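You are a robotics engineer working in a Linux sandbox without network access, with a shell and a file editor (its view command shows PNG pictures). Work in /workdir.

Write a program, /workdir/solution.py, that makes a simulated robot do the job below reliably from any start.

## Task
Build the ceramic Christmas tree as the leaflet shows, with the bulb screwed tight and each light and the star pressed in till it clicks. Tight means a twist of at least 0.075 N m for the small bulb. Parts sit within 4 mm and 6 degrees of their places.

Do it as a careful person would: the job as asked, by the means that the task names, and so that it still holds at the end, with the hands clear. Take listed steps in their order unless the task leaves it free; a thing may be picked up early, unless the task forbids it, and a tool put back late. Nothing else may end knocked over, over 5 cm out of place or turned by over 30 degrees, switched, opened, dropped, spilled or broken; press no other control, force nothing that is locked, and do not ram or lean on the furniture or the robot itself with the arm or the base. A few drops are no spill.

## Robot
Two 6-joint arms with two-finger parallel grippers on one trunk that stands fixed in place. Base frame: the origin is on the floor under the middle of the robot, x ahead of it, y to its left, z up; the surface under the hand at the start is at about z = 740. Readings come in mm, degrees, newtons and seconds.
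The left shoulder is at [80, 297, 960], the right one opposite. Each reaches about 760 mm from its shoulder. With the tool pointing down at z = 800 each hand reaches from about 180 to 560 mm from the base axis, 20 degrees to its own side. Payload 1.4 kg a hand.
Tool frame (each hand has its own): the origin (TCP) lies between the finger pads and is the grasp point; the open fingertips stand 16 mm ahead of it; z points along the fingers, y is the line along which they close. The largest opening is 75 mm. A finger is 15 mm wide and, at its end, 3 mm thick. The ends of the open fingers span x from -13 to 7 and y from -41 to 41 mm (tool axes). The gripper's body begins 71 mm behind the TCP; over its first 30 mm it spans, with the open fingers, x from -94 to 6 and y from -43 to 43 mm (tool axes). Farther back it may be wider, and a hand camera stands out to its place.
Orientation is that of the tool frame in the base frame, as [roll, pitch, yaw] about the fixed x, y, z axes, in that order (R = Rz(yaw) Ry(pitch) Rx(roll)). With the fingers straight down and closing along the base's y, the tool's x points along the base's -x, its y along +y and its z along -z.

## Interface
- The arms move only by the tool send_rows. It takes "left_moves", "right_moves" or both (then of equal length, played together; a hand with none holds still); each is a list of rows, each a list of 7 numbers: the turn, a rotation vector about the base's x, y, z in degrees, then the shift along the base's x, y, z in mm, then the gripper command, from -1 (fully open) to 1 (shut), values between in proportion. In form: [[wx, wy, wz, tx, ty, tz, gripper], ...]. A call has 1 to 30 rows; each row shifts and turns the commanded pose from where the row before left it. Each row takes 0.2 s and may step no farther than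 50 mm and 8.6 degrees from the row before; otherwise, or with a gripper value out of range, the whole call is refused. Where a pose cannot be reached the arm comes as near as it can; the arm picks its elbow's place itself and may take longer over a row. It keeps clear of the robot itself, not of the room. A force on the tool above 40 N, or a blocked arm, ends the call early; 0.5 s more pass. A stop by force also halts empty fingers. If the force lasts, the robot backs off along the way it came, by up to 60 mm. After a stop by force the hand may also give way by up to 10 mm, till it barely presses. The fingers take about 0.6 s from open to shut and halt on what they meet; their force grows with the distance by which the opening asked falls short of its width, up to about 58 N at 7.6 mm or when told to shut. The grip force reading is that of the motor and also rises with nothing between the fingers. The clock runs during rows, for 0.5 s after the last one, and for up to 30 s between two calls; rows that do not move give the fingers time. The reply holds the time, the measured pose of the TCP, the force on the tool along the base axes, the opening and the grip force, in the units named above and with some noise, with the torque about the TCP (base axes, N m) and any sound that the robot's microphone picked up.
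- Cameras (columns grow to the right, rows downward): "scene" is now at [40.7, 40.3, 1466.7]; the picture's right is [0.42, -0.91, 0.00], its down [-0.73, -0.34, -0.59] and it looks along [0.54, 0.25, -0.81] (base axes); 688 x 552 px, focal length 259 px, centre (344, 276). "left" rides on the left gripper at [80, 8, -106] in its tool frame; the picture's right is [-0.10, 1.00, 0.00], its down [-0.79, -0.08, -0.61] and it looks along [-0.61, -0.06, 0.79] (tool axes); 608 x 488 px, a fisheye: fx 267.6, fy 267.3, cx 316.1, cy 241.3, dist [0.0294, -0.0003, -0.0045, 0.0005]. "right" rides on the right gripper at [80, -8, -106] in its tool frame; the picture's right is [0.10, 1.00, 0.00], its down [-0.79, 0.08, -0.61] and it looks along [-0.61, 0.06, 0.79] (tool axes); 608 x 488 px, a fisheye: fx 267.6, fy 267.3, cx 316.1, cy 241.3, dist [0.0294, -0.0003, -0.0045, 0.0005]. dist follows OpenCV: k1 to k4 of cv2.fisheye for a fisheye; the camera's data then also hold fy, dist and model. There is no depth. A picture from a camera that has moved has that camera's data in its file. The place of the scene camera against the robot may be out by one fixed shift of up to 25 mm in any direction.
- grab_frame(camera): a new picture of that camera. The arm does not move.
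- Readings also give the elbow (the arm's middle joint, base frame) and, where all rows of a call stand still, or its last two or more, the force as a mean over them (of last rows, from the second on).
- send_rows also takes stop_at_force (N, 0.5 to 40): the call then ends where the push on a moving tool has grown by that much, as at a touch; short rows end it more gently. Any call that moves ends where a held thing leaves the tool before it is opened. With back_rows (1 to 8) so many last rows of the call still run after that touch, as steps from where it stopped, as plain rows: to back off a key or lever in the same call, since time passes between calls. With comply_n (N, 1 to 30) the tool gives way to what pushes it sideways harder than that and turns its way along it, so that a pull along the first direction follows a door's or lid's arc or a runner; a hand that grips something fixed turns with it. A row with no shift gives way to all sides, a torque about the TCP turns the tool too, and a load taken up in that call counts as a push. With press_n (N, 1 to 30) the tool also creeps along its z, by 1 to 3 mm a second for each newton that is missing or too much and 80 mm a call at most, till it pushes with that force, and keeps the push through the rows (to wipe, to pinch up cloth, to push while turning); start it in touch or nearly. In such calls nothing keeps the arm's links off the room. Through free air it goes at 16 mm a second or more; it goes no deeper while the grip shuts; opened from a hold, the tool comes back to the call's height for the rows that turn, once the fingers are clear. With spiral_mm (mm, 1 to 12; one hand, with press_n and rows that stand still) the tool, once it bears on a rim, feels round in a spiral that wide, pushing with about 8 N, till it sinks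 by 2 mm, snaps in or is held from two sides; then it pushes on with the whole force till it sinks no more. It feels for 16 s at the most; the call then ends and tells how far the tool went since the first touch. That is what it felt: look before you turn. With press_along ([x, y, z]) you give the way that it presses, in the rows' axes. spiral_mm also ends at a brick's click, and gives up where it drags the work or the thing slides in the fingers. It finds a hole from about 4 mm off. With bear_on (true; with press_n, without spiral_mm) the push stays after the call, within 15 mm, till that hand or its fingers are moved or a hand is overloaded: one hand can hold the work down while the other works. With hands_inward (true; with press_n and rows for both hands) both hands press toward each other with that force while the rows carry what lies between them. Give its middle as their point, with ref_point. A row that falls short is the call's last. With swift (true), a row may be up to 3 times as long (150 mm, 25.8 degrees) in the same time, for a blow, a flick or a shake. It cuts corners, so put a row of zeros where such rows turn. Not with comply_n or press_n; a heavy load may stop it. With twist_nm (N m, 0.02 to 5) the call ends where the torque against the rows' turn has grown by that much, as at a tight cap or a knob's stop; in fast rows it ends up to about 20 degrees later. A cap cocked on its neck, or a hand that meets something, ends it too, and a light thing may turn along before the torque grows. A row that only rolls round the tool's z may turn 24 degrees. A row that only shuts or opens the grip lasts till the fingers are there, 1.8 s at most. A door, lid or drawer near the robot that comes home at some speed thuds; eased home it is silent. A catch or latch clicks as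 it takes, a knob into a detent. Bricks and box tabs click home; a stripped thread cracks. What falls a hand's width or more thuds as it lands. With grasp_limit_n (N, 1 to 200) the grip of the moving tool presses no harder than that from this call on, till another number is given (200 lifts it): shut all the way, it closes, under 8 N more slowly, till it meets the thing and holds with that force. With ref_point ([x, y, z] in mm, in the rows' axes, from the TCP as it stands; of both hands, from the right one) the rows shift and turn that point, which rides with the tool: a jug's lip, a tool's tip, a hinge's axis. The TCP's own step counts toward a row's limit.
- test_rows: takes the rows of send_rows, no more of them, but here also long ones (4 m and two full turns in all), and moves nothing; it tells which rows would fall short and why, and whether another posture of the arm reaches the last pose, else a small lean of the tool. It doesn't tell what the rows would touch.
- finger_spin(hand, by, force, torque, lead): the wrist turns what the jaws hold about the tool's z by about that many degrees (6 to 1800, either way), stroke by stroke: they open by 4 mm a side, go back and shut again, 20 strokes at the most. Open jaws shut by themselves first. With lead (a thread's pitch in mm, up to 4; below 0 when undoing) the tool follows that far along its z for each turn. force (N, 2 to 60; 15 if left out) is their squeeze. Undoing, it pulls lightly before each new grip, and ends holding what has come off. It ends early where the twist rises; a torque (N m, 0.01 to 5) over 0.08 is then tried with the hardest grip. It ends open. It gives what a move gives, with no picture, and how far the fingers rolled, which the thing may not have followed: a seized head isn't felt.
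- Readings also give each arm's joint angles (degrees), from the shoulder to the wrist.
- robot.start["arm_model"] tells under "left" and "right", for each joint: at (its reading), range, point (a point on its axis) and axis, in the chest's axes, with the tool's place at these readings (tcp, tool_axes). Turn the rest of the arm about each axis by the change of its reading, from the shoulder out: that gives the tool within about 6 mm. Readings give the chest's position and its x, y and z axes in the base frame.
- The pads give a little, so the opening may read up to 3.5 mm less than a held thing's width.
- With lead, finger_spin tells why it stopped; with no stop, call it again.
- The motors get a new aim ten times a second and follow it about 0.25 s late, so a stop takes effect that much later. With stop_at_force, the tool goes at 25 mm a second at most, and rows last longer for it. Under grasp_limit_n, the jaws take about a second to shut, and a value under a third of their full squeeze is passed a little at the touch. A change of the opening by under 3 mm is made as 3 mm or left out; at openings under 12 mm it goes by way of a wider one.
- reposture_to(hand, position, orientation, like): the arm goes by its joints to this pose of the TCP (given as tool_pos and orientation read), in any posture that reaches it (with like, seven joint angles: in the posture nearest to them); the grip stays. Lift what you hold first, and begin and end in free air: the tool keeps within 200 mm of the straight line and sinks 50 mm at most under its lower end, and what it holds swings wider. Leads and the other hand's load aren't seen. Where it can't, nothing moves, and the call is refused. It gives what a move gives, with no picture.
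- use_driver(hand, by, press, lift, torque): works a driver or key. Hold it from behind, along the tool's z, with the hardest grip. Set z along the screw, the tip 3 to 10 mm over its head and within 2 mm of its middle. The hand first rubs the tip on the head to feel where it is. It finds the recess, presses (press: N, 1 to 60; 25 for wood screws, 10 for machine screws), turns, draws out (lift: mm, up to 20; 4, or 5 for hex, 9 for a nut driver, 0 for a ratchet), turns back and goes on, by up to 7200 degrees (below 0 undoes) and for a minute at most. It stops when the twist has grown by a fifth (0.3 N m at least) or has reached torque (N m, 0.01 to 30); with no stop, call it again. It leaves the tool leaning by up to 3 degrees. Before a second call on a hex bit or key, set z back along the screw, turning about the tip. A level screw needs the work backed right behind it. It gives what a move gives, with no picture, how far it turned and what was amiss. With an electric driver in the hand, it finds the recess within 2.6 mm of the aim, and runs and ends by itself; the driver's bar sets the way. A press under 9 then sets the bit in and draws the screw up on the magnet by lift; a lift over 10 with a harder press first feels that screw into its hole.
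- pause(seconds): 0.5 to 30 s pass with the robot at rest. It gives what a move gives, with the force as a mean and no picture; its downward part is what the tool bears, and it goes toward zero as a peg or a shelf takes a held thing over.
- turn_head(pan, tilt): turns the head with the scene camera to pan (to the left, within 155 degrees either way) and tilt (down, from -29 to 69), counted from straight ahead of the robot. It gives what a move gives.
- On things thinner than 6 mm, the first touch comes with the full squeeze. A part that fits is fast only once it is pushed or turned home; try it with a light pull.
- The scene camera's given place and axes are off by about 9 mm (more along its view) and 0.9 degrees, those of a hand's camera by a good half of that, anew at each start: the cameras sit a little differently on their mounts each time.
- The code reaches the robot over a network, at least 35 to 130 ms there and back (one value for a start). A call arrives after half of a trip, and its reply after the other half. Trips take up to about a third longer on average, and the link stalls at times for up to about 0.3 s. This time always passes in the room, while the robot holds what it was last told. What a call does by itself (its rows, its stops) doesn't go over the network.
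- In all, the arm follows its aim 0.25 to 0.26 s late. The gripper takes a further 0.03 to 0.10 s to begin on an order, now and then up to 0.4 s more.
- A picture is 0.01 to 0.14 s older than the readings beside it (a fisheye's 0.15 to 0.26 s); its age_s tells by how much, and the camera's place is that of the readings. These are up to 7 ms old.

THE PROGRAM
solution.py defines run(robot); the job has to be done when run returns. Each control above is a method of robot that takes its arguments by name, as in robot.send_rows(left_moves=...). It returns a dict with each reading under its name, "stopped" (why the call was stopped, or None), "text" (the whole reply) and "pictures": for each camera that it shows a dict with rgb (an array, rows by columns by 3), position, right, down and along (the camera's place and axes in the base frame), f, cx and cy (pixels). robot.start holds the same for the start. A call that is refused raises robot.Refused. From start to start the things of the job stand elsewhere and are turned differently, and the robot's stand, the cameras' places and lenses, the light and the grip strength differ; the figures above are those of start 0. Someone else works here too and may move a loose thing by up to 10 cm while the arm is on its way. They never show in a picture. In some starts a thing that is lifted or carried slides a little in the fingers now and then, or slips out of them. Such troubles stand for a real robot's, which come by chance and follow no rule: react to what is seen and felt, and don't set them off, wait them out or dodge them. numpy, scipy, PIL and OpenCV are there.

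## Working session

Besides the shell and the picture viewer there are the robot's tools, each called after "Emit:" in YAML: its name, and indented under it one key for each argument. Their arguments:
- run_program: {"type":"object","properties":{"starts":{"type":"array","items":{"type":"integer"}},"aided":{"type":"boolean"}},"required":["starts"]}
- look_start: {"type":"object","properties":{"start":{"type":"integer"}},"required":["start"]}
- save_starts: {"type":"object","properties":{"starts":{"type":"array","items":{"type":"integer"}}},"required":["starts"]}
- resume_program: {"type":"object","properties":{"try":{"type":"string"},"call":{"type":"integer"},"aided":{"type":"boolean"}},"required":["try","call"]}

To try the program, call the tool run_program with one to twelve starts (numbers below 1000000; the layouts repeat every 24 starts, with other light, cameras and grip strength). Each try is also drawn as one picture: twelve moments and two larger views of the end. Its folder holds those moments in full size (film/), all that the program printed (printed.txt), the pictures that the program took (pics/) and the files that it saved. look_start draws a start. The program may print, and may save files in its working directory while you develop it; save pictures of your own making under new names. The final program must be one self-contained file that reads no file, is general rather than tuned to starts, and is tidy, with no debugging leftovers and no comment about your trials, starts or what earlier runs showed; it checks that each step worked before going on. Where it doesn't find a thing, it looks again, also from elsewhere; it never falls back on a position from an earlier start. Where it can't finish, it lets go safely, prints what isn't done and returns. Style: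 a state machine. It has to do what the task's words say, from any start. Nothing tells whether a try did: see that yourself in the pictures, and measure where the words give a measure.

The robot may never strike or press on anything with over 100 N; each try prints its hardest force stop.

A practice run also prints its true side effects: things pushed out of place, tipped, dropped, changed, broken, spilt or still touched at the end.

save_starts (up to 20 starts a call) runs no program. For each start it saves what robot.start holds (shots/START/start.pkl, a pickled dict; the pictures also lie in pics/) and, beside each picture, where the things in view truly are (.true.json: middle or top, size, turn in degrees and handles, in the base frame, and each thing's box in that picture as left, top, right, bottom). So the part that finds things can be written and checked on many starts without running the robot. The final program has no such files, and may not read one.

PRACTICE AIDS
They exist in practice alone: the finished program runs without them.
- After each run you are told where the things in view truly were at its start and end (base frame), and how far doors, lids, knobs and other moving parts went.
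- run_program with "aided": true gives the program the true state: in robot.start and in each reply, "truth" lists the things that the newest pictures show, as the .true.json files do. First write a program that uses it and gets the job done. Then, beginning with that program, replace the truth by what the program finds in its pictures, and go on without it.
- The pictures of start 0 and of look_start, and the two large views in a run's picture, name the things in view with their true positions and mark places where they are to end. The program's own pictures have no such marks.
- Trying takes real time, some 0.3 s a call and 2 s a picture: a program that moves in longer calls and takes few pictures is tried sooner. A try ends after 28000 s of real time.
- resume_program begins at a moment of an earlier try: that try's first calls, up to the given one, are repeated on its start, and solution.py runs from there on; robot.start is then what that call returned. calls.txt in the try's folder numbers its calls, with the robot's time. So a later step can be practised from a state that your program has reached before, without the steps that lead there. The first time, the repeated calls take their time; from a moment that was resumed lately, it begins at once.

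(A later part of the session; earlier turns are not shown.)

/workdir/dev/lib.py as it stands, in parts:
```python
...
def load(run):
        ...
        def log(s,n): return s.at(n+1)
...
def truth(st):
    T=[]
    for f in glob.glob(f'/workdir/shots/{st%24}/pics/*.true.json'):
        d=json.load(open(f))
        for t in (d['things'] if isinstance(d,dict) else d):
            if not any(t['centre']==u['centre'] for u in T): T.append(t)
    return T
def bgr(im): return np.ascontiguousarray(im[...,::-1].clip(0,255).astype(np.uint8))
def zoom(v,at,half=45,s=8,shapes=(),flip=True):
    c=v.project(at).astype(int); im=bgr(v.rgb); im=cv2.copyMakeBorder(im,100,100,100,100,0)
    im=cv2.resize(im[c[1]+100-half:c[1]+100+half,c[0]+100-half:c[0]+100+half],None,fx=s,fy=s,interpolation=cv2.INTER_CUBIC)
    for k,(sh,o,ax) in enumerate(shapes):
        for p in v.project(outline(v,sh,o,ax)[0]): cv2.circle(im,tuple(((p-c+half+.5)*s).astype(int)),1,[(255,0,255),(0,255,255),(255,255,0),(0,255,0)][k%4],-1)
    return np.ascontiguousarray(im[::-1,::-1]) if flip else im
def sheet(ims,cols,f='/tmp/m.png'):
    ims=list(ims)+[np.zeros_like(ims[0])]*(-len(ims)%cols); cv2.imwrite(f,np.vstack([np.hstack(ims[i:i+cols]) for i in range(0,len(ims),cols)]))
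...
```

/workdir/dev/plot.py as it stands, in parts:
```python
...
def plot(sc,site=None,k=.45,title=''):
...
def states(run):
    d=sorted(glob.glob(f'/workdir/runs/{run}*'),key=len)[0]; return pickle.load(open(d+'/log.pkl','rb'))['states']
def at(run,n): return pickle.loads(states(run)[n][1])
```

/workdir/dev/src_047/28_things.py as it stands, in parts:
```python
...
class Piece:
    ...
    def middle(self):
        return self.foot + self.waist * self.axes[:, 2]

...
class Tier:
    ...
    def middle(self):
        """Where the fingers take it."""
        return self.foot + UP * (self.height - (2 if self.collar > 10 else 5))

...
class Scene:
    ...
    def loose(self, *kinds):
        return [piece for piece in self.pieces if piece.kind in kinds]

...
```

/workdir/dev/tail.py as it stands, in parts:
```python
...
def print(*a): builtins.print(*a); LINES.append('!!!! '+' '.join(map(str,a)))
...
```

View /workdir/runs/047_start203/film.png

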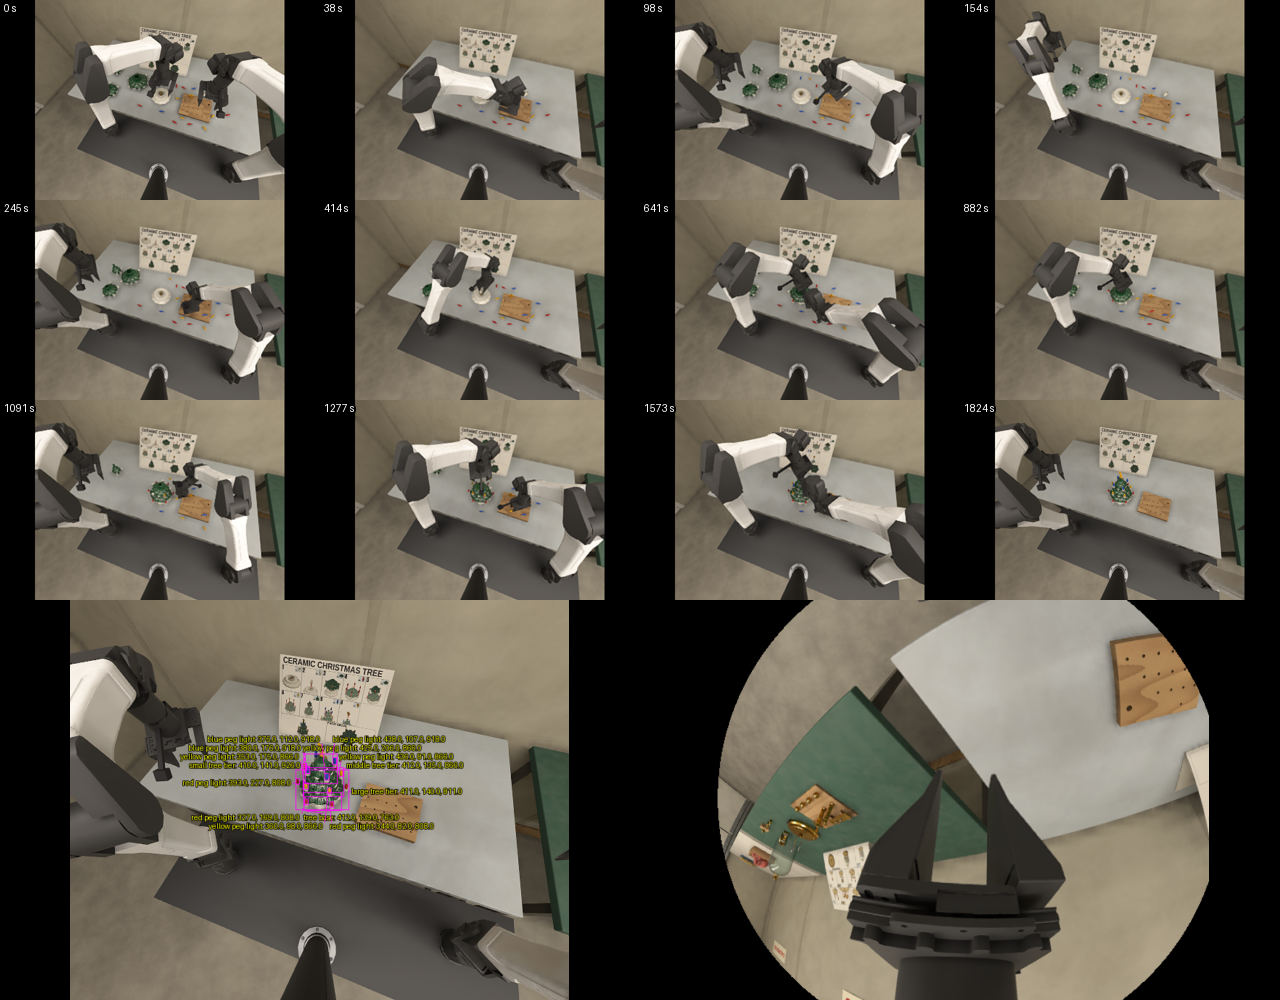

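```bash
cd /workdir/runs; grep -n 'blue light' 047_start200/log.txt | cut -c1-170 | head -30; sed -n 20,48p 047_start200/log.txt | cut -c1-200; cd ../dev; cat > t.py <<'EOF'
from plot import *
S=states('047_start200'); ks=[k for k in S if k!='end']
ims=[]
for k in [ks[1],[k for k in ks if S[k][0]=='set_bulb'][0],1134,1170]:
    b=at('047_start200',k); ims.append(plot(b.scene,b.site,title=str(k)+S[k][0]))
sheet(ims,2)
EOF
python3 t.py
```

```text
51: 139  take blue light [432.8  71.9 745.9] left -109 25 28.7
53: 143   again blue light True [430.2  71.6 745.9] d [-2.6 -0.4  0. ] yaw -109.0 -0.3 []
746:1023  take blue light [ 409.9 -137.4  764.2] right -65 -25 28.7
748:1026   again blue light True [ 408.3 -133.1  764.2] d [-1.5  4.3  0. ] yaw -65.7 -0.3 []
766:1045  take blue light [354.3 -24.9 745.9] left -128 10 28.7
767:1048   again blue light True [352.6 -26.  745.9] d [-1.6 -1.1  0. ] yaw -127.1 0.4 [([326.0, 156.0, 746.0], -39.0, 90, [740.0, 752.0])]
782:1065  take blue light [417.  -44.3 764.2] right -54 -25 28.7
784:1068   again blue light True [410.5 -45.9 764.2] d [-6.5 -1.7  0. ] yaw -54.9 -0.5 []
804:1090  take blue light [332.8 151.8 745.9] left -39 25 28.7
805:1094   again blue light True [335.6 150.4 745.9] d [ 2.8 -1.4  0. ] yaw -40.0 -0.5 []
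820:1111  take blue light [ 416.2 -134.3  764.2] right -65 -25 28.7
822:1114   again blue light True [ 413.1 -128.9  764.2] d [-3.1  5.3  0. ] yaw -64.6 0.5 []
840:1134  take blue light [645.4 256.3 745.9] left -53 50 27.7
841:1136   again blue light True [641.3 258.6 745.9] d [-4.1  2.3  0. ] yaw -81.9 1.0 []
845:!!!! present: the blue light is not well in the fingers
854:!!!! present: no blue light lies so that it can be taken
863:!!!! present: no blue light lies so that it can be taken
872:!!!! present: no blue light lies so that it can be taken
881:!!!! present: no blue light lies so that it can be taken
890:!!!! present: no blue light lies so that it can be taken
  86   jaws l 0 -> 10.4 (54 N) F [ 0.5 -0.1  1.4]
  87   lift l gap 10.4 F [ 0.4  1.  -0.2]
  89   descend l at [456.7 -14.5 776.5] err [ 1.2  1.2 -0.6] F [0.3 0.4 0.3]
  90   jaws l 28.7 -> 28.4 (0 N) F [ 3.1 -1.5  5.9]
  91  take yellow light [392.5 157.4 745.9] left 15 10 28.7
  92   jaws l 50 -> 50.4 (0 N) F [-1.3  0.7 -0.5]
  94   again yellow light True [391.  159.7 745.9] d [-1.4  2.3  0. ] yaw 14.9 -0.5 [([384.0, 163.0, 746.0], 15.0, 90, [740.0, 752.0])]
  95   jaws l 28.7 -> 28.4 (0 N) F [ 1.1 -0.2 -0.9]
  96   descend l at [390.3 159.5 757.1] err [-0.7 -0.5 -1.2] F [0.5 0.2 0.2]
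  97   jaws l 0 -> 10.4 (54 N) F [-0.5  0.6  4.9]
  98   lift l gap 10.4 F [-0.3  0.1 -0.5]
 100   descend l at [311.5 -10.  758.1] err [-0.3  1.7 -1.7] F [-0.4  1.1  0.6]
 101   jaws l 28.7 -> 28.4 (0 N) F [-0.7  1.1  0.7]
 102 == shift t 239.7 real 405
 102  take base [579.7 133.5 785. ] left -18 20 75
 103   jaws l 75 -> 75.0 (0 N) F [ 1.6 -0.3 -0.4]
 105   again base True [578.1 134.9 785. ] d [-1.5  1.4  0. ] yaw 0.0 0.0 [([572.0, 138.0, 763.0], 90.0, 0, [740.0, 787.0])]
 106   descend l at [574.9 135.9 794.4] err [ 0.7 -1.2 -0.4] F [-0.5 -0.3  0.3]
 107   jaws l 0 -> 52.2 (54 N) F [-3.7  1.5  1.4]
 108   lift l gap 52.2 F [-0.8  1.  -9.4]
 109   stand FAILED 
!!!! shift: the left arm was stopped: stopped in row 6 (left hand): the held thing left the tool; the commanded pose is now the measured one
 109 == recover t 252.7 real 420
 110   jaws r 75 -> 75.0 (0 N) F [0.  0.6 0. ]
 112   jaws l 30 -> 30.0 (0 N) F [ 0.9  0.  -0.3]
 115   reset r [-0.1  0.  -0.2 -0.1  0.3  0.2]
 117   reset l [-0.3 -0.1  0.   0.4 -0.1 -0.4]
 117 == survey t 264.2 real 433
 139 == choose t 299.0 real 486
```

View /tmp/m.png

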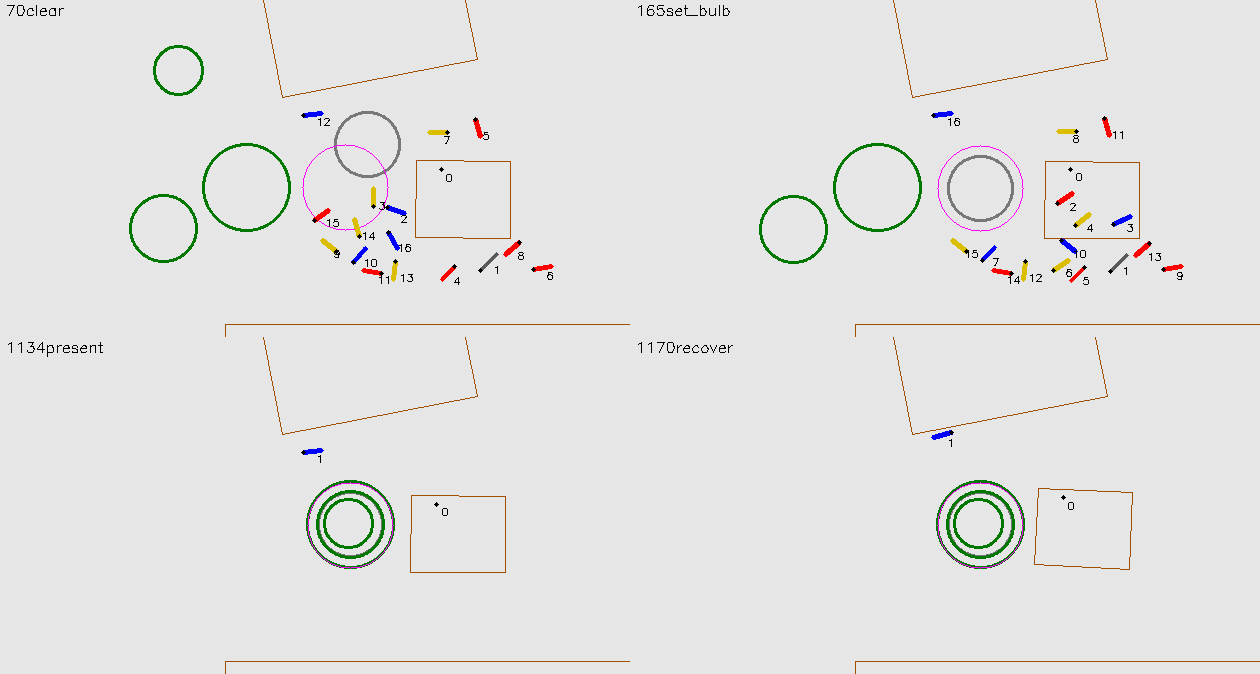

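```bash
cd /workdir/dev; cat > t.py <<'EOF'
from plot import *
b,V,S=load('047_start200')
print([ (t['name'],t['centre'],t['yaw']) for t in truth(8) if 'blue' in t['name'] or 'block' in t['name'] or 'leaf' in t['name']])
v=V.log(1135) if 1136 in [e['n'] for e in V.entries] else None
ns=[e['n'] for e in V.entries if 1130<e['n']<1175]; print(ns)
v=V.at(ns[0]); b0=at('047_start200',1134)
print(b0.scene.board, at('047_start200',1170).scene.board, b0.scene.leaflet)
ims=[bgr(v.rgb)[::-1,::-1]]+[bgr(V.at(n).rgb)[::-1,::-1] for n in ns[-3:]]
sheet(ims,2)
for e in V.entries:
    if 1150<e['n']<1172: print(e['n'],[(t['name'],t['centre'],t['yaw']) for t in e['truth'] if 'block' in t['name']])
EOF
python3 t.py; cd ../runs; n=$(grep -n 'does not find its way in' 047_start201/log.txt | head -1 | cut -d: -f1); sed -n "$((n-48)),$((n+32))p" 047_start201/log.txt | cut -c1-200
```

```text
[]
[1137, 1151, 1153, 1155, 1157, 1160, 1162, 1164, 1166, 1168, 1170]
[407.5   15.82  -0.49] [422.66  28.3   -2.5 ] (array([ 872.51,  133.76, 1030.  ]), 11, array([150.  , 220.03]))
1151 []
1153 []
1155 []
1157 []
1160 []
1162 []
1164 []
1166 []
1168 []
1170 []
 680 == present t 1367.4 real 2600
 680  take yellow light [319.2 -97.8 745.9] right 10 10 28.7
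 681   jaws r 50 -> 49.7 (0 N) F [1.  0.6 0. ]
 683   again yellow light True [317.7 -96.4 745.9] d [-1.6  1.4  0. ] yaw -170.3 -0.6 [([324.0, -92.0, 746.0], 101.0, 90, [738.0, 754.0])]
 684   jaws r 28.7 -> 28.6 (0 N) F [-0.9 -1.1 -0.1]
 685   descend r at [316.9 -96.5 757.1] err [ 0.7 -3.7 -0.4] F [-1.4 -2.2  5. ]
 686   jaws r 0 -> 14.6 (60 N) F [-0.7 -0.4  9. ]
 687   lift r gap 14.6 F [ 0.   0.7 -1.1]
 689   descend r at [ 444.1 -115.9  776.5] err [-0.9 -2.   0.3] F [-1.  -0.9  4.5]
 690   jaws r 28.7 -> 29.1 (0 N) F [ 0.   0.1 -0.4]
 691  take middle tier [462.3 113.9 894.5] left 19 25 69.0
 693   again middle tier True [462.5 115.1 894.2] d [ 0.2  1.2 -0.3] yaw -144.3 -1.0 [([461.0, 123.0, 866.0], 144.0, 0, [833.0, 899.0])]
 694   descend l at [458.5 113.8 903.2] err [ 0.  -0.   0.8] F [ 0.4 -0.1  1.6]
 695   jaws l 0 -> 33.3 (60 N) F [1.3 0.8 2.7]
 697   drive l [0. 0. 0.] 9 at [461.5 116.4 893.2] F [ 1.1 -0.9  4. ] [([468.0, 126.0, 866.0], 73.0, 0, [832.0, 900.0])]
 698   drive l [0. 0. 0.] 20 at [459.3 117.1 890.4] F [ 1.9 -0.8 19. ] [([468.0, 126.0, 866.0], 73.0, 0, [833.0, 899.0])]
 699 == light t None real 2679
 699  take yellow light [ 443.8 -115.2  764.2] right -64 -35 28.7
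 700   jaws r 50 -> 50.2 (0 N) F [ 2.1  0.9 -0.1]
 703   again yellow light True [ 440.1 -118.3  764.2] d [-3.6 -3.1  0. ] yaw -56.8 7.5 [([449.0, -114.0, 765.0], -146.0, 90, [757.0, 773.0])]
 704   jaws r 28.7 -> 29.1 (0 N) F [-1.8 -0.4 -0.1]
 705   descend r at [ 445.2 -126.   775.1] err [ 0.3 -1.9  0.4] F [-0.8 -1.4  3.5]
 706   jaws r 0 -> 10.4 (60 N) F [-3.1 -1.5  4.1]
 707   lift r gap 10.4 F [ 1.9 -0.6 -0.8]
 710   offset miss [-3.7  4.3 -9.2] mouth [408.5  75.9 855.7]  w [-1.6  3.1  2.8] 1.00 | d [ 0.1 -0.5  0.6] 1.00 | y [-0.7  0.3 -2.3] 0.79 | y [-2.8 -1.8  2.2] 0.42 | y [-5.  -2.4  2.8] 1.00 | y [ 6.1
 711   descend r at [394.   64.4 893.3] err [-0.5 -1.5 -0.9] F [-0.1  0.5  0.9]
 713   offset miss [-5.8  0.  -2.1] mouth [409.   75.5 856.4]  w [ 0.5 -0.4  0.8] 0.95 | d [ 0.1 -0.2  0.2] 1.00 | y [ 0.3 -0.   1.1] 0.84 | y [-2.   0.8 -1.5] 0.00 | y [-2.   0.8 -1.5] 0.00 | y [ 7.2
 714   descend r at [388.5  60.4 895.2] err [-0.4 -1.5  0.5] F [ 0.1 -0.2  0.8]
 716   offset miss [-5.5  0.5 -3.4] mouth [408.6  75.9 856.4]  w [-0.3  0.4 -0.1] 0.98 | d [ 0.1  0.2 -0.2] 1.00 | y [-0.1 -0.1 -1. ] 0.81 | y [-1.8 -0.1 -0.1] 0.00 | y [ 5.   2.7 -3.4] 1.00 | y [ 5.3
 717   descend r at [385.2  58.3 895.6] err [ 1.1 -0.3 -0.1] F [-0.2  0.4  1.1]
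 719   offset miss [-6.3 -1.  -3.1] mouth [409.1  75.2 855.9]  w [ 0.5 -0.7 -0.4] 0.98 | d [-0.1 -0.2  0.2] 1.00 | y [-0.   0.1  0.1] 0.81 | y [ 2.4  0.5 -0.2] 1.00 | y [ 2.4  0.5 -0.2] 1.00
 720   descend r at [382.   55.3 896.1] err [-0.2  0.1  0.7] F [-0.7  0.2  0.7]
 722   offset miss [-6.2 -0.8 -2.8] mouth [408.8  75.8 856.6]  w [-0.3  0.6  0.7] 0.97 | d [ 0.   0.2 -0.2] 1.00 | y [-0.  -0.  -0.2] 0.79 | y [ 2.8  1.2 -1.3] 0.61 | y [ 4.2  1.4 -1.3] 1.00 | y [ 4.3
 723   descend r at [378.8  52.3 896.8] err [ 1.1  0.4 -0.1] F [-0.1 -0.2  0.9]
 725   offset miss [-5.9 -0.6 -2.7] mouth [409.2  75.2 856.2]  w [ 0.4 -0.6 -0.4] 0.96 | d [ 0.2 -0.1  0.2] 1.00 | y [0.  0.  0.1] 0.81 | y [ 2.4  1.2 -1.4] 1.00 | y [ 2.4  1.2 -1.4] 1.00
 726   descend r at [375.7  49.6 897.6] err [ 0.5  0.7 -0.1] F [-0.1 -0.7  0.8]
 728   offset miss [-6.2 -1.  -2.8] mouth [409.1  75.4 856.4]  w [-0.1  0.2  0.1] 0.95 | d [-0.1  0.1 -0.2] 1.00 | y [0.  0.  0.2] 0.78 | y [ 2.8  1.2 -1.2] 1.00 | y [ 3.9  1.3 -1.2] 1.00 | y [ 3.9  1
 729   descend r at [372.6  46.5 898.3] err [-0.2 -1.6 -0.8] F [-0.1 -1.6 -0.7]
 731   offset miss [-5.8  0.  -2. ] mouth [409.5  74.7 855.9]  w [ 0.5 -0.7 -0.5] 0.92 | d [ 0.  0. -0.] 1.00 | y [-0.  -0.  -0.1] 0.79 | y [-1.7 -1.3  1.7] 0.17 | y [ 4.8  2.  -2.3] 1.00 | y [ 4.8  2
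 732   descend r at [369.3  44.1 899.5] err [ 0.2 -0.2 -0.6] F [-0.2 -0.7  1.5]
 734   offset miss [-5.7  0.2 -2.6] mouth [408.9  75.7 856.6]  w [-0.6  1.   0.7] 0.96 | d [ 0.  -0.1  0.2] 1.00 | y [ 0.1 -0.   0.1] 0.81 | y [ 2.3  1.3 -1.5] 1.00 | y [ 2.3  1.3 -1.5] 1.00
 735   descend r at [366.   41.8 900.4] err [ 1.1 -1.1  0.3] F [-0.1  0.9  1. ]
 737   offset miss [-6.1 -0.5 -2.9] mouth [409.9  74.4 856.8]  w [ 1.1 -1.3  0.1] 0.96 | d [0. 0. 0.] 1.00 | y [-0.1  0.  -0.4] 0.81 | y [ 2.8  1.4 -1.6] 1.00 | y [ 3.6  1.4 -1.5] 1.00
 738   descend r at [362.7  39.1 901.1] err [ 0.9 -0.9  0.8] F [0.  0.1 0.5]
 740   offset miss [-5.9 -0.2 -3.7] mouth [409.5  74.9 856.4]  w [-0.5  0.5 -0.4] 0.98 | d [0. 0. 0.] 1.00 | y [0.  0.  0.1] 0.78 | y [ 2.8  1.8 -2.2] 1.00 | y [ 3.2  2.1 -2.6] 1.00
 741   descend r at [359.5  36.5 901.2] err [-0.1  0.2 -0.1] F [0.  1.  0.3]
 743   offset miss [-6.7 -2.3 -2.5] mouth [409.6  74.8 856.4]  w [ 0.1 -0.2  0. ] 0.92 | d [0.2 0.  0. ] 1.00 | y [0.  0.  0.2] 0.81 | y [ 2.8  0.5 -0.2] 1.00 | y [4.3 0.1 0.8] 1.00 | y [4.3 0.1 0.7] 
 744   descend r at [356.5  32.7 902.1] err [-0.3  0.3  1.3] F [-0.7 -0.8  1.1]
!!!! light: the yellow light does not find its way in
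 744 == recover t 1462.2 real 2901
 745   lift r gap 10.4 F [ 0.4 -0.4 -0.8]
 747   descend r at [ 447.8 -123.5  776.1] err [-0.5 -1.8 -1. ] F [-2.1 -1.1  3.1]
 748   jaws r 28.7 -> 28.3 (0 N) F [-0.1 -0.9  4.5]
 750   drive l [0. 0. 0.] 0 at [462.5 115.4 894.5] F [ 0.5 -0.9  2.6] [([468.0, 126.0, 866.0], 73.0, 0, [833.0, 899.0])]
 751   jaws l 75 -> 74.9 (0 N) F [ 1.7 -1.4 -0.4]
 754   reset r [ 0.3  0.1 -0.1  0.2  0.5 -0.1]
 756   reset l [-0.1 -0.2  0.2  0.3  0.3  0.1]
 756 == survey t 1490.6 real 2978
 778 == choose t 1526.8 real 3031
 778 == present t 1526.8 real 3031
 778  take middle tier [462.5 115.1 894.2] left -53 25 69.0
 780   again middle tier True [462.3 112.  894.3] d [-0.1 -3.2  0.1] yaw 144.6 -0.2 [([468.0, 126.0, 866.0], 73.0, 0, [833.0, 899.0])]
 781   jaws l 69 -> 68.9 (0 N) F [0.  0.5 0.4]
 782   descend l at [459.8 115.3 903.4] err [ 0.   2.3 -2. ] F [0.3 0.4 0.9]
 783   jaws l 0 -> 33.0 (60 N) F [-2.6  0.2  2. ]
 784   drive l [0. 0. 0.] 9 at [463.8 113.9 891.4] F [-1.4  0.2  7.8] [([469.0, 126.0, 866.0], 74.0, 0, [833.0, 899.0])]
 785   drive l [0. 0. 0.] 20 at [461.8 116.  889.3] F [-0.3 -0.6 19.8] [([469.0, 126.0, 866.0], 74.0, 0, [833.0, 899.0])]
 786 == light t None real 3060
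 786  take yellow light [ 436.8 -102.5  764.2] right -86 -35 28.7
 787   jaws r 50 -> 50.2 (0 N) F [ 0.5 -0.2  0.8]
 789   again yellow light True [437.5 -92.7 764.2] d [0.7 9.8 0. ] yaw 111.2 197.5 [([445.0, -88.0, 765.0], 26.0, 91, [758.0, 772.0])]
!!!! light: the yellow light lies otherwise than was thought
 789 == choose t None real 3082
 789 == present t None real 3082
 789  take yellow light [ 641.5 -196.1  745.9] right 1 35 28.7
 791   again yellow light True [ 643.7 -195.8  745.9] d [2.2 0.3 0. ] yaw 2.6 1.3 [([651.0, -190.0, 746.0], 3.0, 90, [740.0, 752.0])]
 792   jaws r 28.7 -> 28.3 (0 N) F [-3.2 -0.7  0.2]
 793   descend r at [ 639.5 -196.   756.7] err [ 1.4 -1.1 -0.8] F [-2.8 -0.2  3.9]
 794   jaws r 0 -> 10.7 (60 N) F [-2.6 -0.5  5. ]
 795   lift r gap 10.7 F [ 0.   0.4 -1.5]
 797   descend r at [ 491.9 -234.8  776.1] err [ 2.2 -0.  -0.9] F [0.2 1.  3.5]
```

View /tmp/m.png

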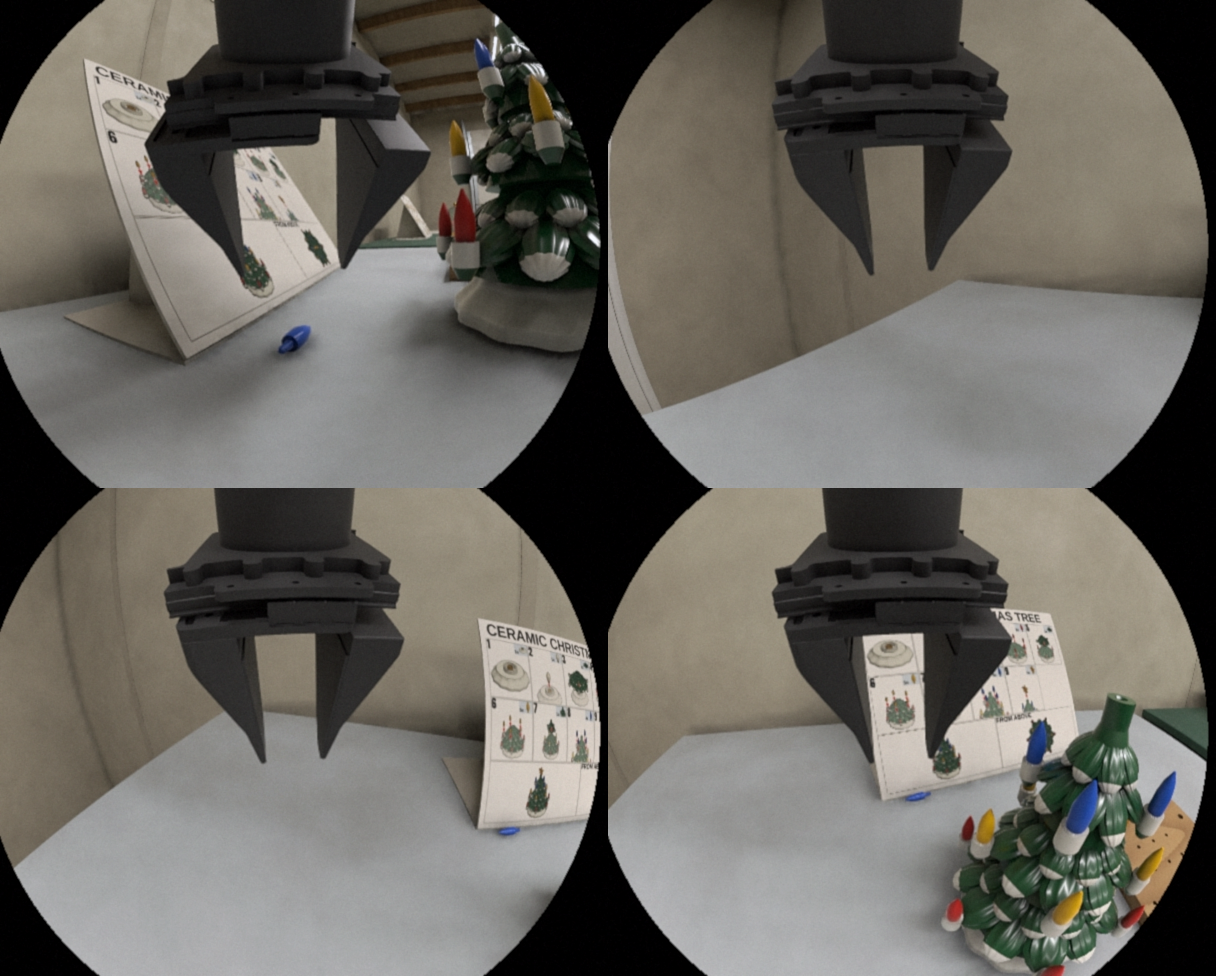

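```bash
cd /workdir/dev; grep -n '^ 710 \|^ 713 ' ../runs/047_start201/log.txt | cut -c1-330;  n=$(grep -n 'no loose yellow' ../runs/047_start201/log.txt | head -1 | cut -d: -f1); sed -n "$((n-24)),$((n+3))p" ../runs/047_start201/log.txt | cut -c1-170; cat > t.py <<'EOF'
from plot import *
b,V,S=load('047_start201')
m=np.array([408.5,75.9,855.7])
ims=[zoom(V.at(n),m+[0,0,10],40,5) for n in (710,711,713,714,740,741)]
sheet([ims[i] for i in (0,2,4,1,3,5)],3)
EOF
python3 t.py
```

```text
515: 710   offset miss [-3.7  4.3 -9.2] mouth [408.5  75.9 855.7]  w [-1.6  3.1  2.8] 1.00 | d [ 0.1 -0.5  0.6] 1.00 | y [-0.7  0.3 -2.3] 0.79 | y [-2.8 -1.8  2.2] 0.42 | y [-5.  -2.4  2.8] 1.00 | y [ 6.1  1.9 -1.9] 1.00
517: 713   offset miss [-5.8  0.  -2.1] mouth [409.   75.5 856.4]  w [ 0.5 -0.4  0.8] 0.95 | d [ 0.1 -0.2  0.2] 1.00 | y [ 0.3 -0.   1.1] 0.84 | y [-2.   0.8 -1.5] 0.00 | y [-2.   0.8 -1.5] 0.00 | y [ 7.2 -1.9  4. ] 1.00 | y [ 7.2 -1.9  4. ] 1.00
 863   descend r at [ 414.5 -103.8  775.6] err [ 3.1 -1.1  2.1] F [-1.6 -3.2  4.6]
 864   jaws r 0 -> 10.1 (60 N) F [ 1.9 -0.4  4.2]
 865   lift r gap 10.1 F [-0.6  0.3 -1. ]
 868   offset miss [ -1.5   4.6 -10.2] mouth [408.1  75.4 855.7]  w [-2.3  3.4  3.2] 1.00 | d [ 0.  -0.2  0.3] 1.00 | y [-0.1  0.2 -3.7] 0.99 | y [ 0.7 -0.2  0.4] 1.00
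 869   descend r at [396.   66.4 890.9] err [ 0.3  0.  -0.4] F [-0.1  0.   1.2]
 871   offset miss [ 1.  0. -3.] mouth [408.1  75.4 856.2]  w [ 0.  -0.   0.6] 0.96 | d [-0.1  0.  -0.1] 1.00 | y [ 0.  -0.   0.2] 0.99 | y [-0.2  0.  -0.1] 1.00
 872   drive r [ 0.5  0.4 -9. ] 3 at [407.8  73.5 850.1] F [-2.3 -1.6  7.1] [([413.0, 79.0, 872.0], -179.0, 4, [852.0, 893.0])]
 873   depth 4.6 ['w [-0.2  0.2  0.8] 0.97']
 874    TEXT heard: snap
 874   drive r [  0.8   0.6 -13. ] 16 at [403.   69.6 835.7] F [ 2.9  4.  14.4] [([413.0, 80.0, 866.0], -179.0, 3, [845.0, 886.0])]
 875   drive r [  0.8   0.6 -13. ] 0 at [409.1  74.  845.4] F [-3.7 -3.9  2.8] [([413.0, 80.0, 866.0], -179.0, 4, [845.0, 886.0])]
 876   jaws r 26 -> 26.3 (0 N) F [-0.5 -1.2  0.7]
 877    TEXT heard: thud
 878   drive l [0. 0. 0.] 0 at [461.7 116.  893.7] F [ 0.1 -0.3  2.1] [([472.0, 121.0, 866.0], 1.0, 0, [833.0, 899.0])]
 879   jaws l 69 -> 69.2 (0 N) F [-0.3 -0.4  0.2]
 880 == choose t 1703.7 real 3647
 880 == present t 1703.7 real 3647
 880  take middle tier [462.7 115.6 893.8] left 19 25 69.0
 883   again middle tier True [462.8 115.6 895.7] d [0.  0.1 1.9] yaw 72.8 0.1 [([472.0, 121.0, 866.0], 1.0, 0, [833.0, 899.0])]
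 884   descend l at [458.8 114.3 904.8] err [-0.1  0.  -0.3] F [0.3 0.8 0.1]
 885   jaws l 0 -> 32.5 (60 N) F [-0.6  1.7  0.9]
 887   drive l [0. 0. 0.] 9 at [461.4 116.  895.4] F [0.6 0.  2.3] [([467.0, 115.0, 867.0], -71.0, 2, [832.0, 903.0])]
 888   drive l [0. 0. 0.] 20 at [460.3 116.6 891.6] F [-1.2 -2.1 15.5] [([468.0, 114.0, 866.0], -71.0, 0, [833.0, 899.0])]
 889 == light t None real 3706
!!!! light: no loose yellow light is to be seen
 889 == recover t None real 3706
 890   jaws r 75 -> 74.9 (0 N) F [-0.5  1.  -0.5]
 892   drive l [0. 0. 0.] 0 at [463.4 115.  896.1] F [-2.  -0.4 -3.2] [([468.0, 114.0, 867.0], -70.0, 0, [834.0, 900.0])]
```

View /tmp/m.png

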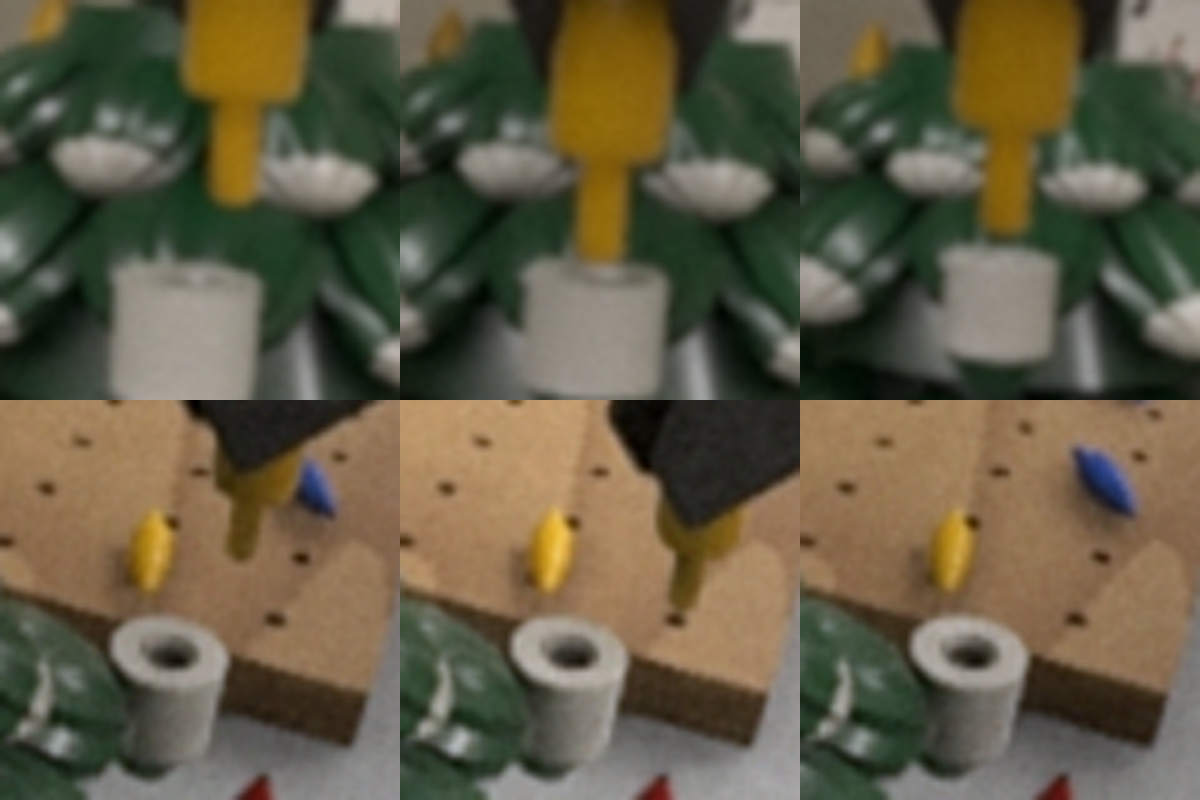

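```bash
cd /workdir/dev; grep -n 'thud\|snap\|!!!!\| take yellow' ../runs/047_start201/log.txt | cut -c1-120 | sed -n 8,40p; cat > t.py <<'EOF'
from plot import *
b,V,S=load('047_start201')
ns=[e['n'] for e in V.entries if 868<e['n']<930]; print(ns)
for e in V.entries:
    if 868<e['n']<925: print(e['n'],[(t['centre'],t['tilt']) for t in e['truth'] if 'yellow' in t['name']])
sheet([bgr(V.at(n).rgb)[::-1,::-1] for n in ns[2:6]],2)
EOF
python3 t.py
```

```text
331: 499    TEXT heard: snap
367: 542    TEXT heard: snap
403: 585    TEXT heard: snap
436: 617  take yellow light [ 335.4 -345.5  745.9] right -23 -35 28.7
448: 633    TEXT heard: snap
456: 639  take yellow light [ 558.8 -196.2  745.9] right 53 10 28.7
472: 658  take yellow light [ 443.8 -115.2  764.2] right -64 -35 28.7
484: 674    TEXT heard: snap
492: 680  take yellow light [319.2 -97.8 745.9] right 10 10 28.7
508: 699  take yellow light [ 443.8 -115.2  764.2] right -64 -35 28.7
539:!!!! light: the yellow light does not find its way in
559: 786  take yellow light [ 436.8 -102.5  764.2] right -86 -35 28.7
562:!!!! light: the yellow light lies otherwise than was thought
565: 789  take yellow light [ 641.5 -196.1  745.9] right 1 35 28.7
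582: 809  take yellow light [ 492.5 -239.1  764.2] right -82 -35 28.7
598: 831    TEXT heard: snap
606: 837  take yellow light [437.5 -92.7 764.2] right 111 10 28.7
622: 858  take yellow light [ 407.4 -105.8  764.2] right -41 -25 28.7
634: 874    TEXT heard: snap
638: 877    TEXT heard: thud
650:!!!! light: no loose yellow light is to be seen
668:!!!! light: no loose yellow light is to be seen
686:!!!! light: no loose yellow light is to be seen
704:!!!! light: no loose yellow light is to be seen
722:!!!! light: no loose yellow light is to be seen
740:!!!! light: no loose yellow light is to be seen
[869, 871, 872, 874, 884, 890, 901, 903, 905, 907, 910, 912, 914, 916, 918, 920, 923, 929]
869 [([411.0, 158.0, 866.0], 1), ([417.0, 77.0, 887.0], 4), ([416.0, 78.0, 925.0], 8), ([532.0, 122.0, 867.0], 0), ([485.0, 184.0, 866.0], 0)]
871 [([411.0, 158.0, 866.0], 1), ([412.0, 79.0, 880.0], 4), ([411.0, 80.0, 918.0], 8), ([532.0, 122.0, 867.0], 0), ([485.0, 184.0, 866.0], 0)]
872 [([411.0, 158.0, 866.0], 1), ([412.0, 79.0, 880.0], 4), ([411.0, 80.0, 918.0], 8), ([532.0, 122.0, 867.0], 0), ([485.0, 184.0, 866.0], 0)]
874 [([411.0, 158.0, 866.0], 1), ([413.0, 79.0, 872.0], 4), ([412.0, 81.0, 910.0], 8), ([532.0, 122.0, 867.0], 0), ([485.0, 184.0, 866.0], 0)]
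884 [([411.0, 158.0, 866.0], 1), ([413.0, 80.0, 866.0], 1), ([161.0, 154.0, 52.0], 90), ([532.0, 122.0, 867.0], 0), ([485.0, 184.0, 866.0], 0)]
890 [([485.0, 183.0, 866.0], 1), ([411.0, 158.0, 866.0], 1), ([161.0, 154.0, 52.0], 90), ([488.0, 58.0, 867.0], 0), ([532.0, 122.0, 866.0], 0)]
901 [([485.0, 184.0, 866.0], 0), ([412.0, 158.0, 866.0], 1), ([161.0, 154.0, 52.0], 90), ([488.0, 58.0, 867.0], 0), ([532.0, 122.0, 866.0], 0)]
903 [([485.0, 184.0, 866.0], 0), ([412.0, 158.0, 866.0], 1), ([161.0, 154.0, 52.0], 90), ([488.0, 58.0, 867.0], 0), ([532.0, 122.0, 866.0], 0)]
905 [([485.0, 184.0, 866.0], 0), ([412.0, 158.0, 866.0], 1), ([161.0, 154.0, 52.0], 90), ([488.0, 58.0, 867.0], 0), ([532.0, 122.0, 866.0], 0)]
907 [([485.0, 184.0, 866.0], 0), ([412.0, 158.0, 866.0], 1), ([161.0, 154.0, 52.0], 90), ([488.0, 58.0, 867.0], 0), ([532.0, 122.0, 866.0], 0)]
910 [([412.0, 158.0, 866.0], 1), ([161.0, 154.0, 52.0], 90), ([488.0, 58.0, 867.0], 0), ([532.0, 122.0, 866.0], 0)]
912 [([412.0, 158.0, 866.0], 1), ([161.0, 154.0, 52.0], 90), ([488.0, 58.0, 867.0], 0), ([532.0, 122.0, 866.0], 0)]
914 [([412.0, 158.0, 866.0], 1), ([161.0, 154.0, 52.0], 90), ([488.0, 58.0, 867.0], 0), ([532.0, 122.0, 866.0], 0)]
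916 [([412.0, 158.0, 866.0], 1), ([161.0, 154.0, 52.0], 90), ([488.0, 58.0, 867.0], 0), ([532.0, 122.0, 866.0], 0)]
918 [([412.0, 158.0, 866.0], 1), ([161.0, 154.0, 52.0], 90), ([488.0, 58.0, 867.0], 0), ([532.0, 122.0, 866.0], 0)]
920 [([485.0, 184.0, 866.0], 0), ([412.0, 158.0, 866.0], 1), ([161.0, 154.0, 52.0], 90), ([488.0, 58.0, 867.0], 0), ([532.0, 122.0, 866.0], 0)]
923 [([485.0, 184.0, 866.0], 0), ([412.0, 158.0, 866.0], 1), ([161.0, 154.0, 52.0], 90), ([488.0, 58.0, 867.0], 0), ([532.0, 122.0, 866.0], 0)]
```

View /tmp/m.png

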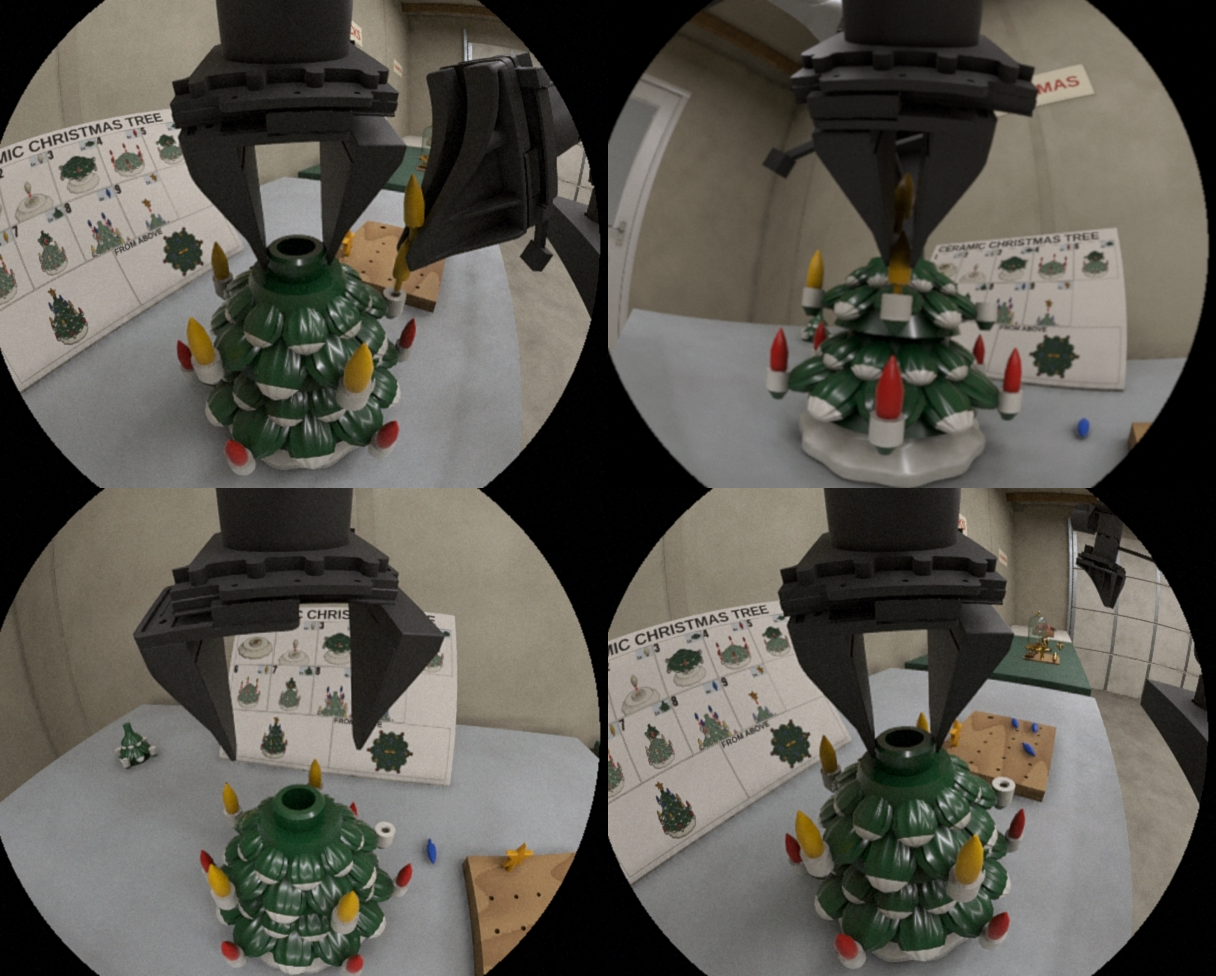

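```bash
cd /workdir/dev; sed -n 606,628p ../runs/047_start201/log.txt | cut -c1-170; cat > t.py <<'EOF'
from plot import *
b,V,S=load('047_start201')
for k in (680,744,778,837):
    k=max(n for n in S if n!='end' and n<=k); print(k,[(p.middle[:2].round(),round(p.yaw)) for p in at('047_start201',k).scene.loose('yellow')])
ns=[e['n'] for e in V.entries if 700<e['n']<866 and e['arm']=='right']; print(ns)
c=np.array([435,-105,764.])
pick=[704]+[n for n in ns if 757<n<770][:3]+[790]+[n for n in ns if 837<n<866]
for n in pick: print(n,[(t['centre'][:2],t['yaw']) for t in V.at(n).e['truth'] if 'yellow' in t['name'] and t['centre'][2]<790])
sheet([zoom(V.at(n),c,70,2) for n in pick],4)
EOF
python3 t.py
```

```text
 837  take yellow light [437.5 -92.7 764.2] right 111 10 28.7
 839   jaws r 50 -> 49.7 (0 N) F [-0.5  0.4 -1. ]
 841   again yellow light True [439.1 -92.8 764.2] d [ 1.6 -0.1  0. ] yaw 110.9 -0.3 [([446.0, -87.0, 765.0], 27.0, 91, [758.0, 772.0])]
 842   jaws r 28.7 -> 28.6 (0 N) F [-1.2 -1.4  0.5]
 843   descend r at [439.4 -93.5 775.5] err [2.2 1.  0.9] F [-0.4 -0.5  0.5]
 844   jaws r 0 -> 10.4 (60 N) F [-0.3  0.2  2.4]
 845   lift r gap 10.4 F [-0.3  0.6 -1.5]
 848   descend r at [ 406.8 -105.2  776.5] err [1.6 1.3 0.2] F [-1.3 -0.7  0.4]
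 849   jaws r 28.7 -> 28.3 (0 N) F [-1.4 -0.5  0. ]
 850  take middle tier [464.3 113.1 894.9] left 19 25 69.0
 852   again middle tier True [462.7 115.6 893.8] d [-1.6  2.5 -1.1] yaw 144.8 -0.0 [([468.0, 126.0, 866.0], 74.0, 0, [833.0, 899.0])]
 853   descend l at [458.7 114.2 902.8] err [-0.7  0.1  0.2] F [ 0.1 -0.6  0.6]
 854   jaws l 0 -> 33.0 (60 N) F [ 0.2 -1.1  2.7]
 856   drive l [0. 0. 0.] 9 at [461.4 116.5 892.8] F [-1.4 -0.2  5.4] [([472.0, 121.0, 866.0], 2.0, 0, [833.0, 899.0])]
 857   drive l [0. 0. 0.] 20 at [459.2 118.  890. ] F [-0.7 -2.7 17.4] [([472.0, 121.0, 866.0], 2.0, 0, [833.0, 899.0])]
 858 == light t None real 3485
 858  take yellow light [ 407.4 -105.8  764.2] right -41 -25 28.7
 859   jaws r 50 -> 50.2 (0 N) F [ 0.  -0.2 -0.1]
 861   again yellow light True [409.5 -99.3 764.2] d [2.  6.5 0. ] yaw -41.7 -0.9 [([418.0, -95.0, 765.0], 49.0, 90, [757.0, 773.0])]
 862   jaws r 28.7 -> 28.3 (0 N) F [0.7 0.3 0.9]
 863   descend r at [ 414.5 -103.8  775.6] err [ 3.1 -1.1  2.1] F [-1.6 -3.2  4.6]
 864   jaws r 0 -> 10.1 (60 N) F [ 1.9 -0.4  4.2]
 865   lift r gap 10.1 F [-0.6  0.3 -1. ]
680 [(array([319., -98.]), -170), (array([ 327., -217.]), 64), (array([ 643., -197.]), 1)]
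744 [(array([ 440., -118.]), -57), (array([ 327., -217.]), 64), (array([ 643., -197.]), 1)]
778 [(array([ 641., -196.]), 1), (array([ 437., -103.]), -86)]
837 [(array([437., -93.]), 111)]
[704, 710, 713, 716, 719, 722, 725, 728, 731, 734, 737, 740, 743, 759, 761, 763, 765, 790, 792, 813, 819, 822, 825, 828, 831, 842, 862]
704 [([651.0, -190.0], 3.0), ([450.0, -88.0], 28.0), ([449.0, -114.0], -146.0)]
759 [([651.0, -190.0], 3.0), ([445.0, -88.0], 26.0), ([445.0, -114.0], 34.0)]
761 [([651.0, -190.0], 3.0), ([445.0, -88.0], 26.0), ([445.0, -114.0], 34.0)]
763 [([651.0, -190.0], 3.0), ([445.0, -88.0], 26.0), ([445.0, -114.0], 34.0)]
790 [([651.0, -190.0], 3.0), ([445.0, -88.0], 26.0), ([445.0, -114.0], 34.0)]
842 [([446.0, -87.0], 27.0), ([443.0, -115.0], -80.0)]
862 [([418.0, -95.0], 49.0), ([443.0, -115.0], -72.0)]Traceback (most recent call last):
  File "/workdir/dev/t.py", line 9, in <module>
    sheet([zoom(V.at(n),c,70,2) for n in pick],4)
           ~~~~^^^^^^^^^^^^^^^^
  File "/workdir/dev/lib.py", line 54, in zoom
    im=cv2.resize(im[c[1]+100-half:c[1]+100+half,c[0]+100-half:c[0]+100+half],None,fx=s,fy=s,interpolation=cv2.INTER_CUBIC)
cv2.error: OpenCV(4.12.0) /io/opencv/modules/imgproc/src/resize.cpp:4208: error: (-215:Assertion failed) !ssize.empty() in function 'resize'
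```

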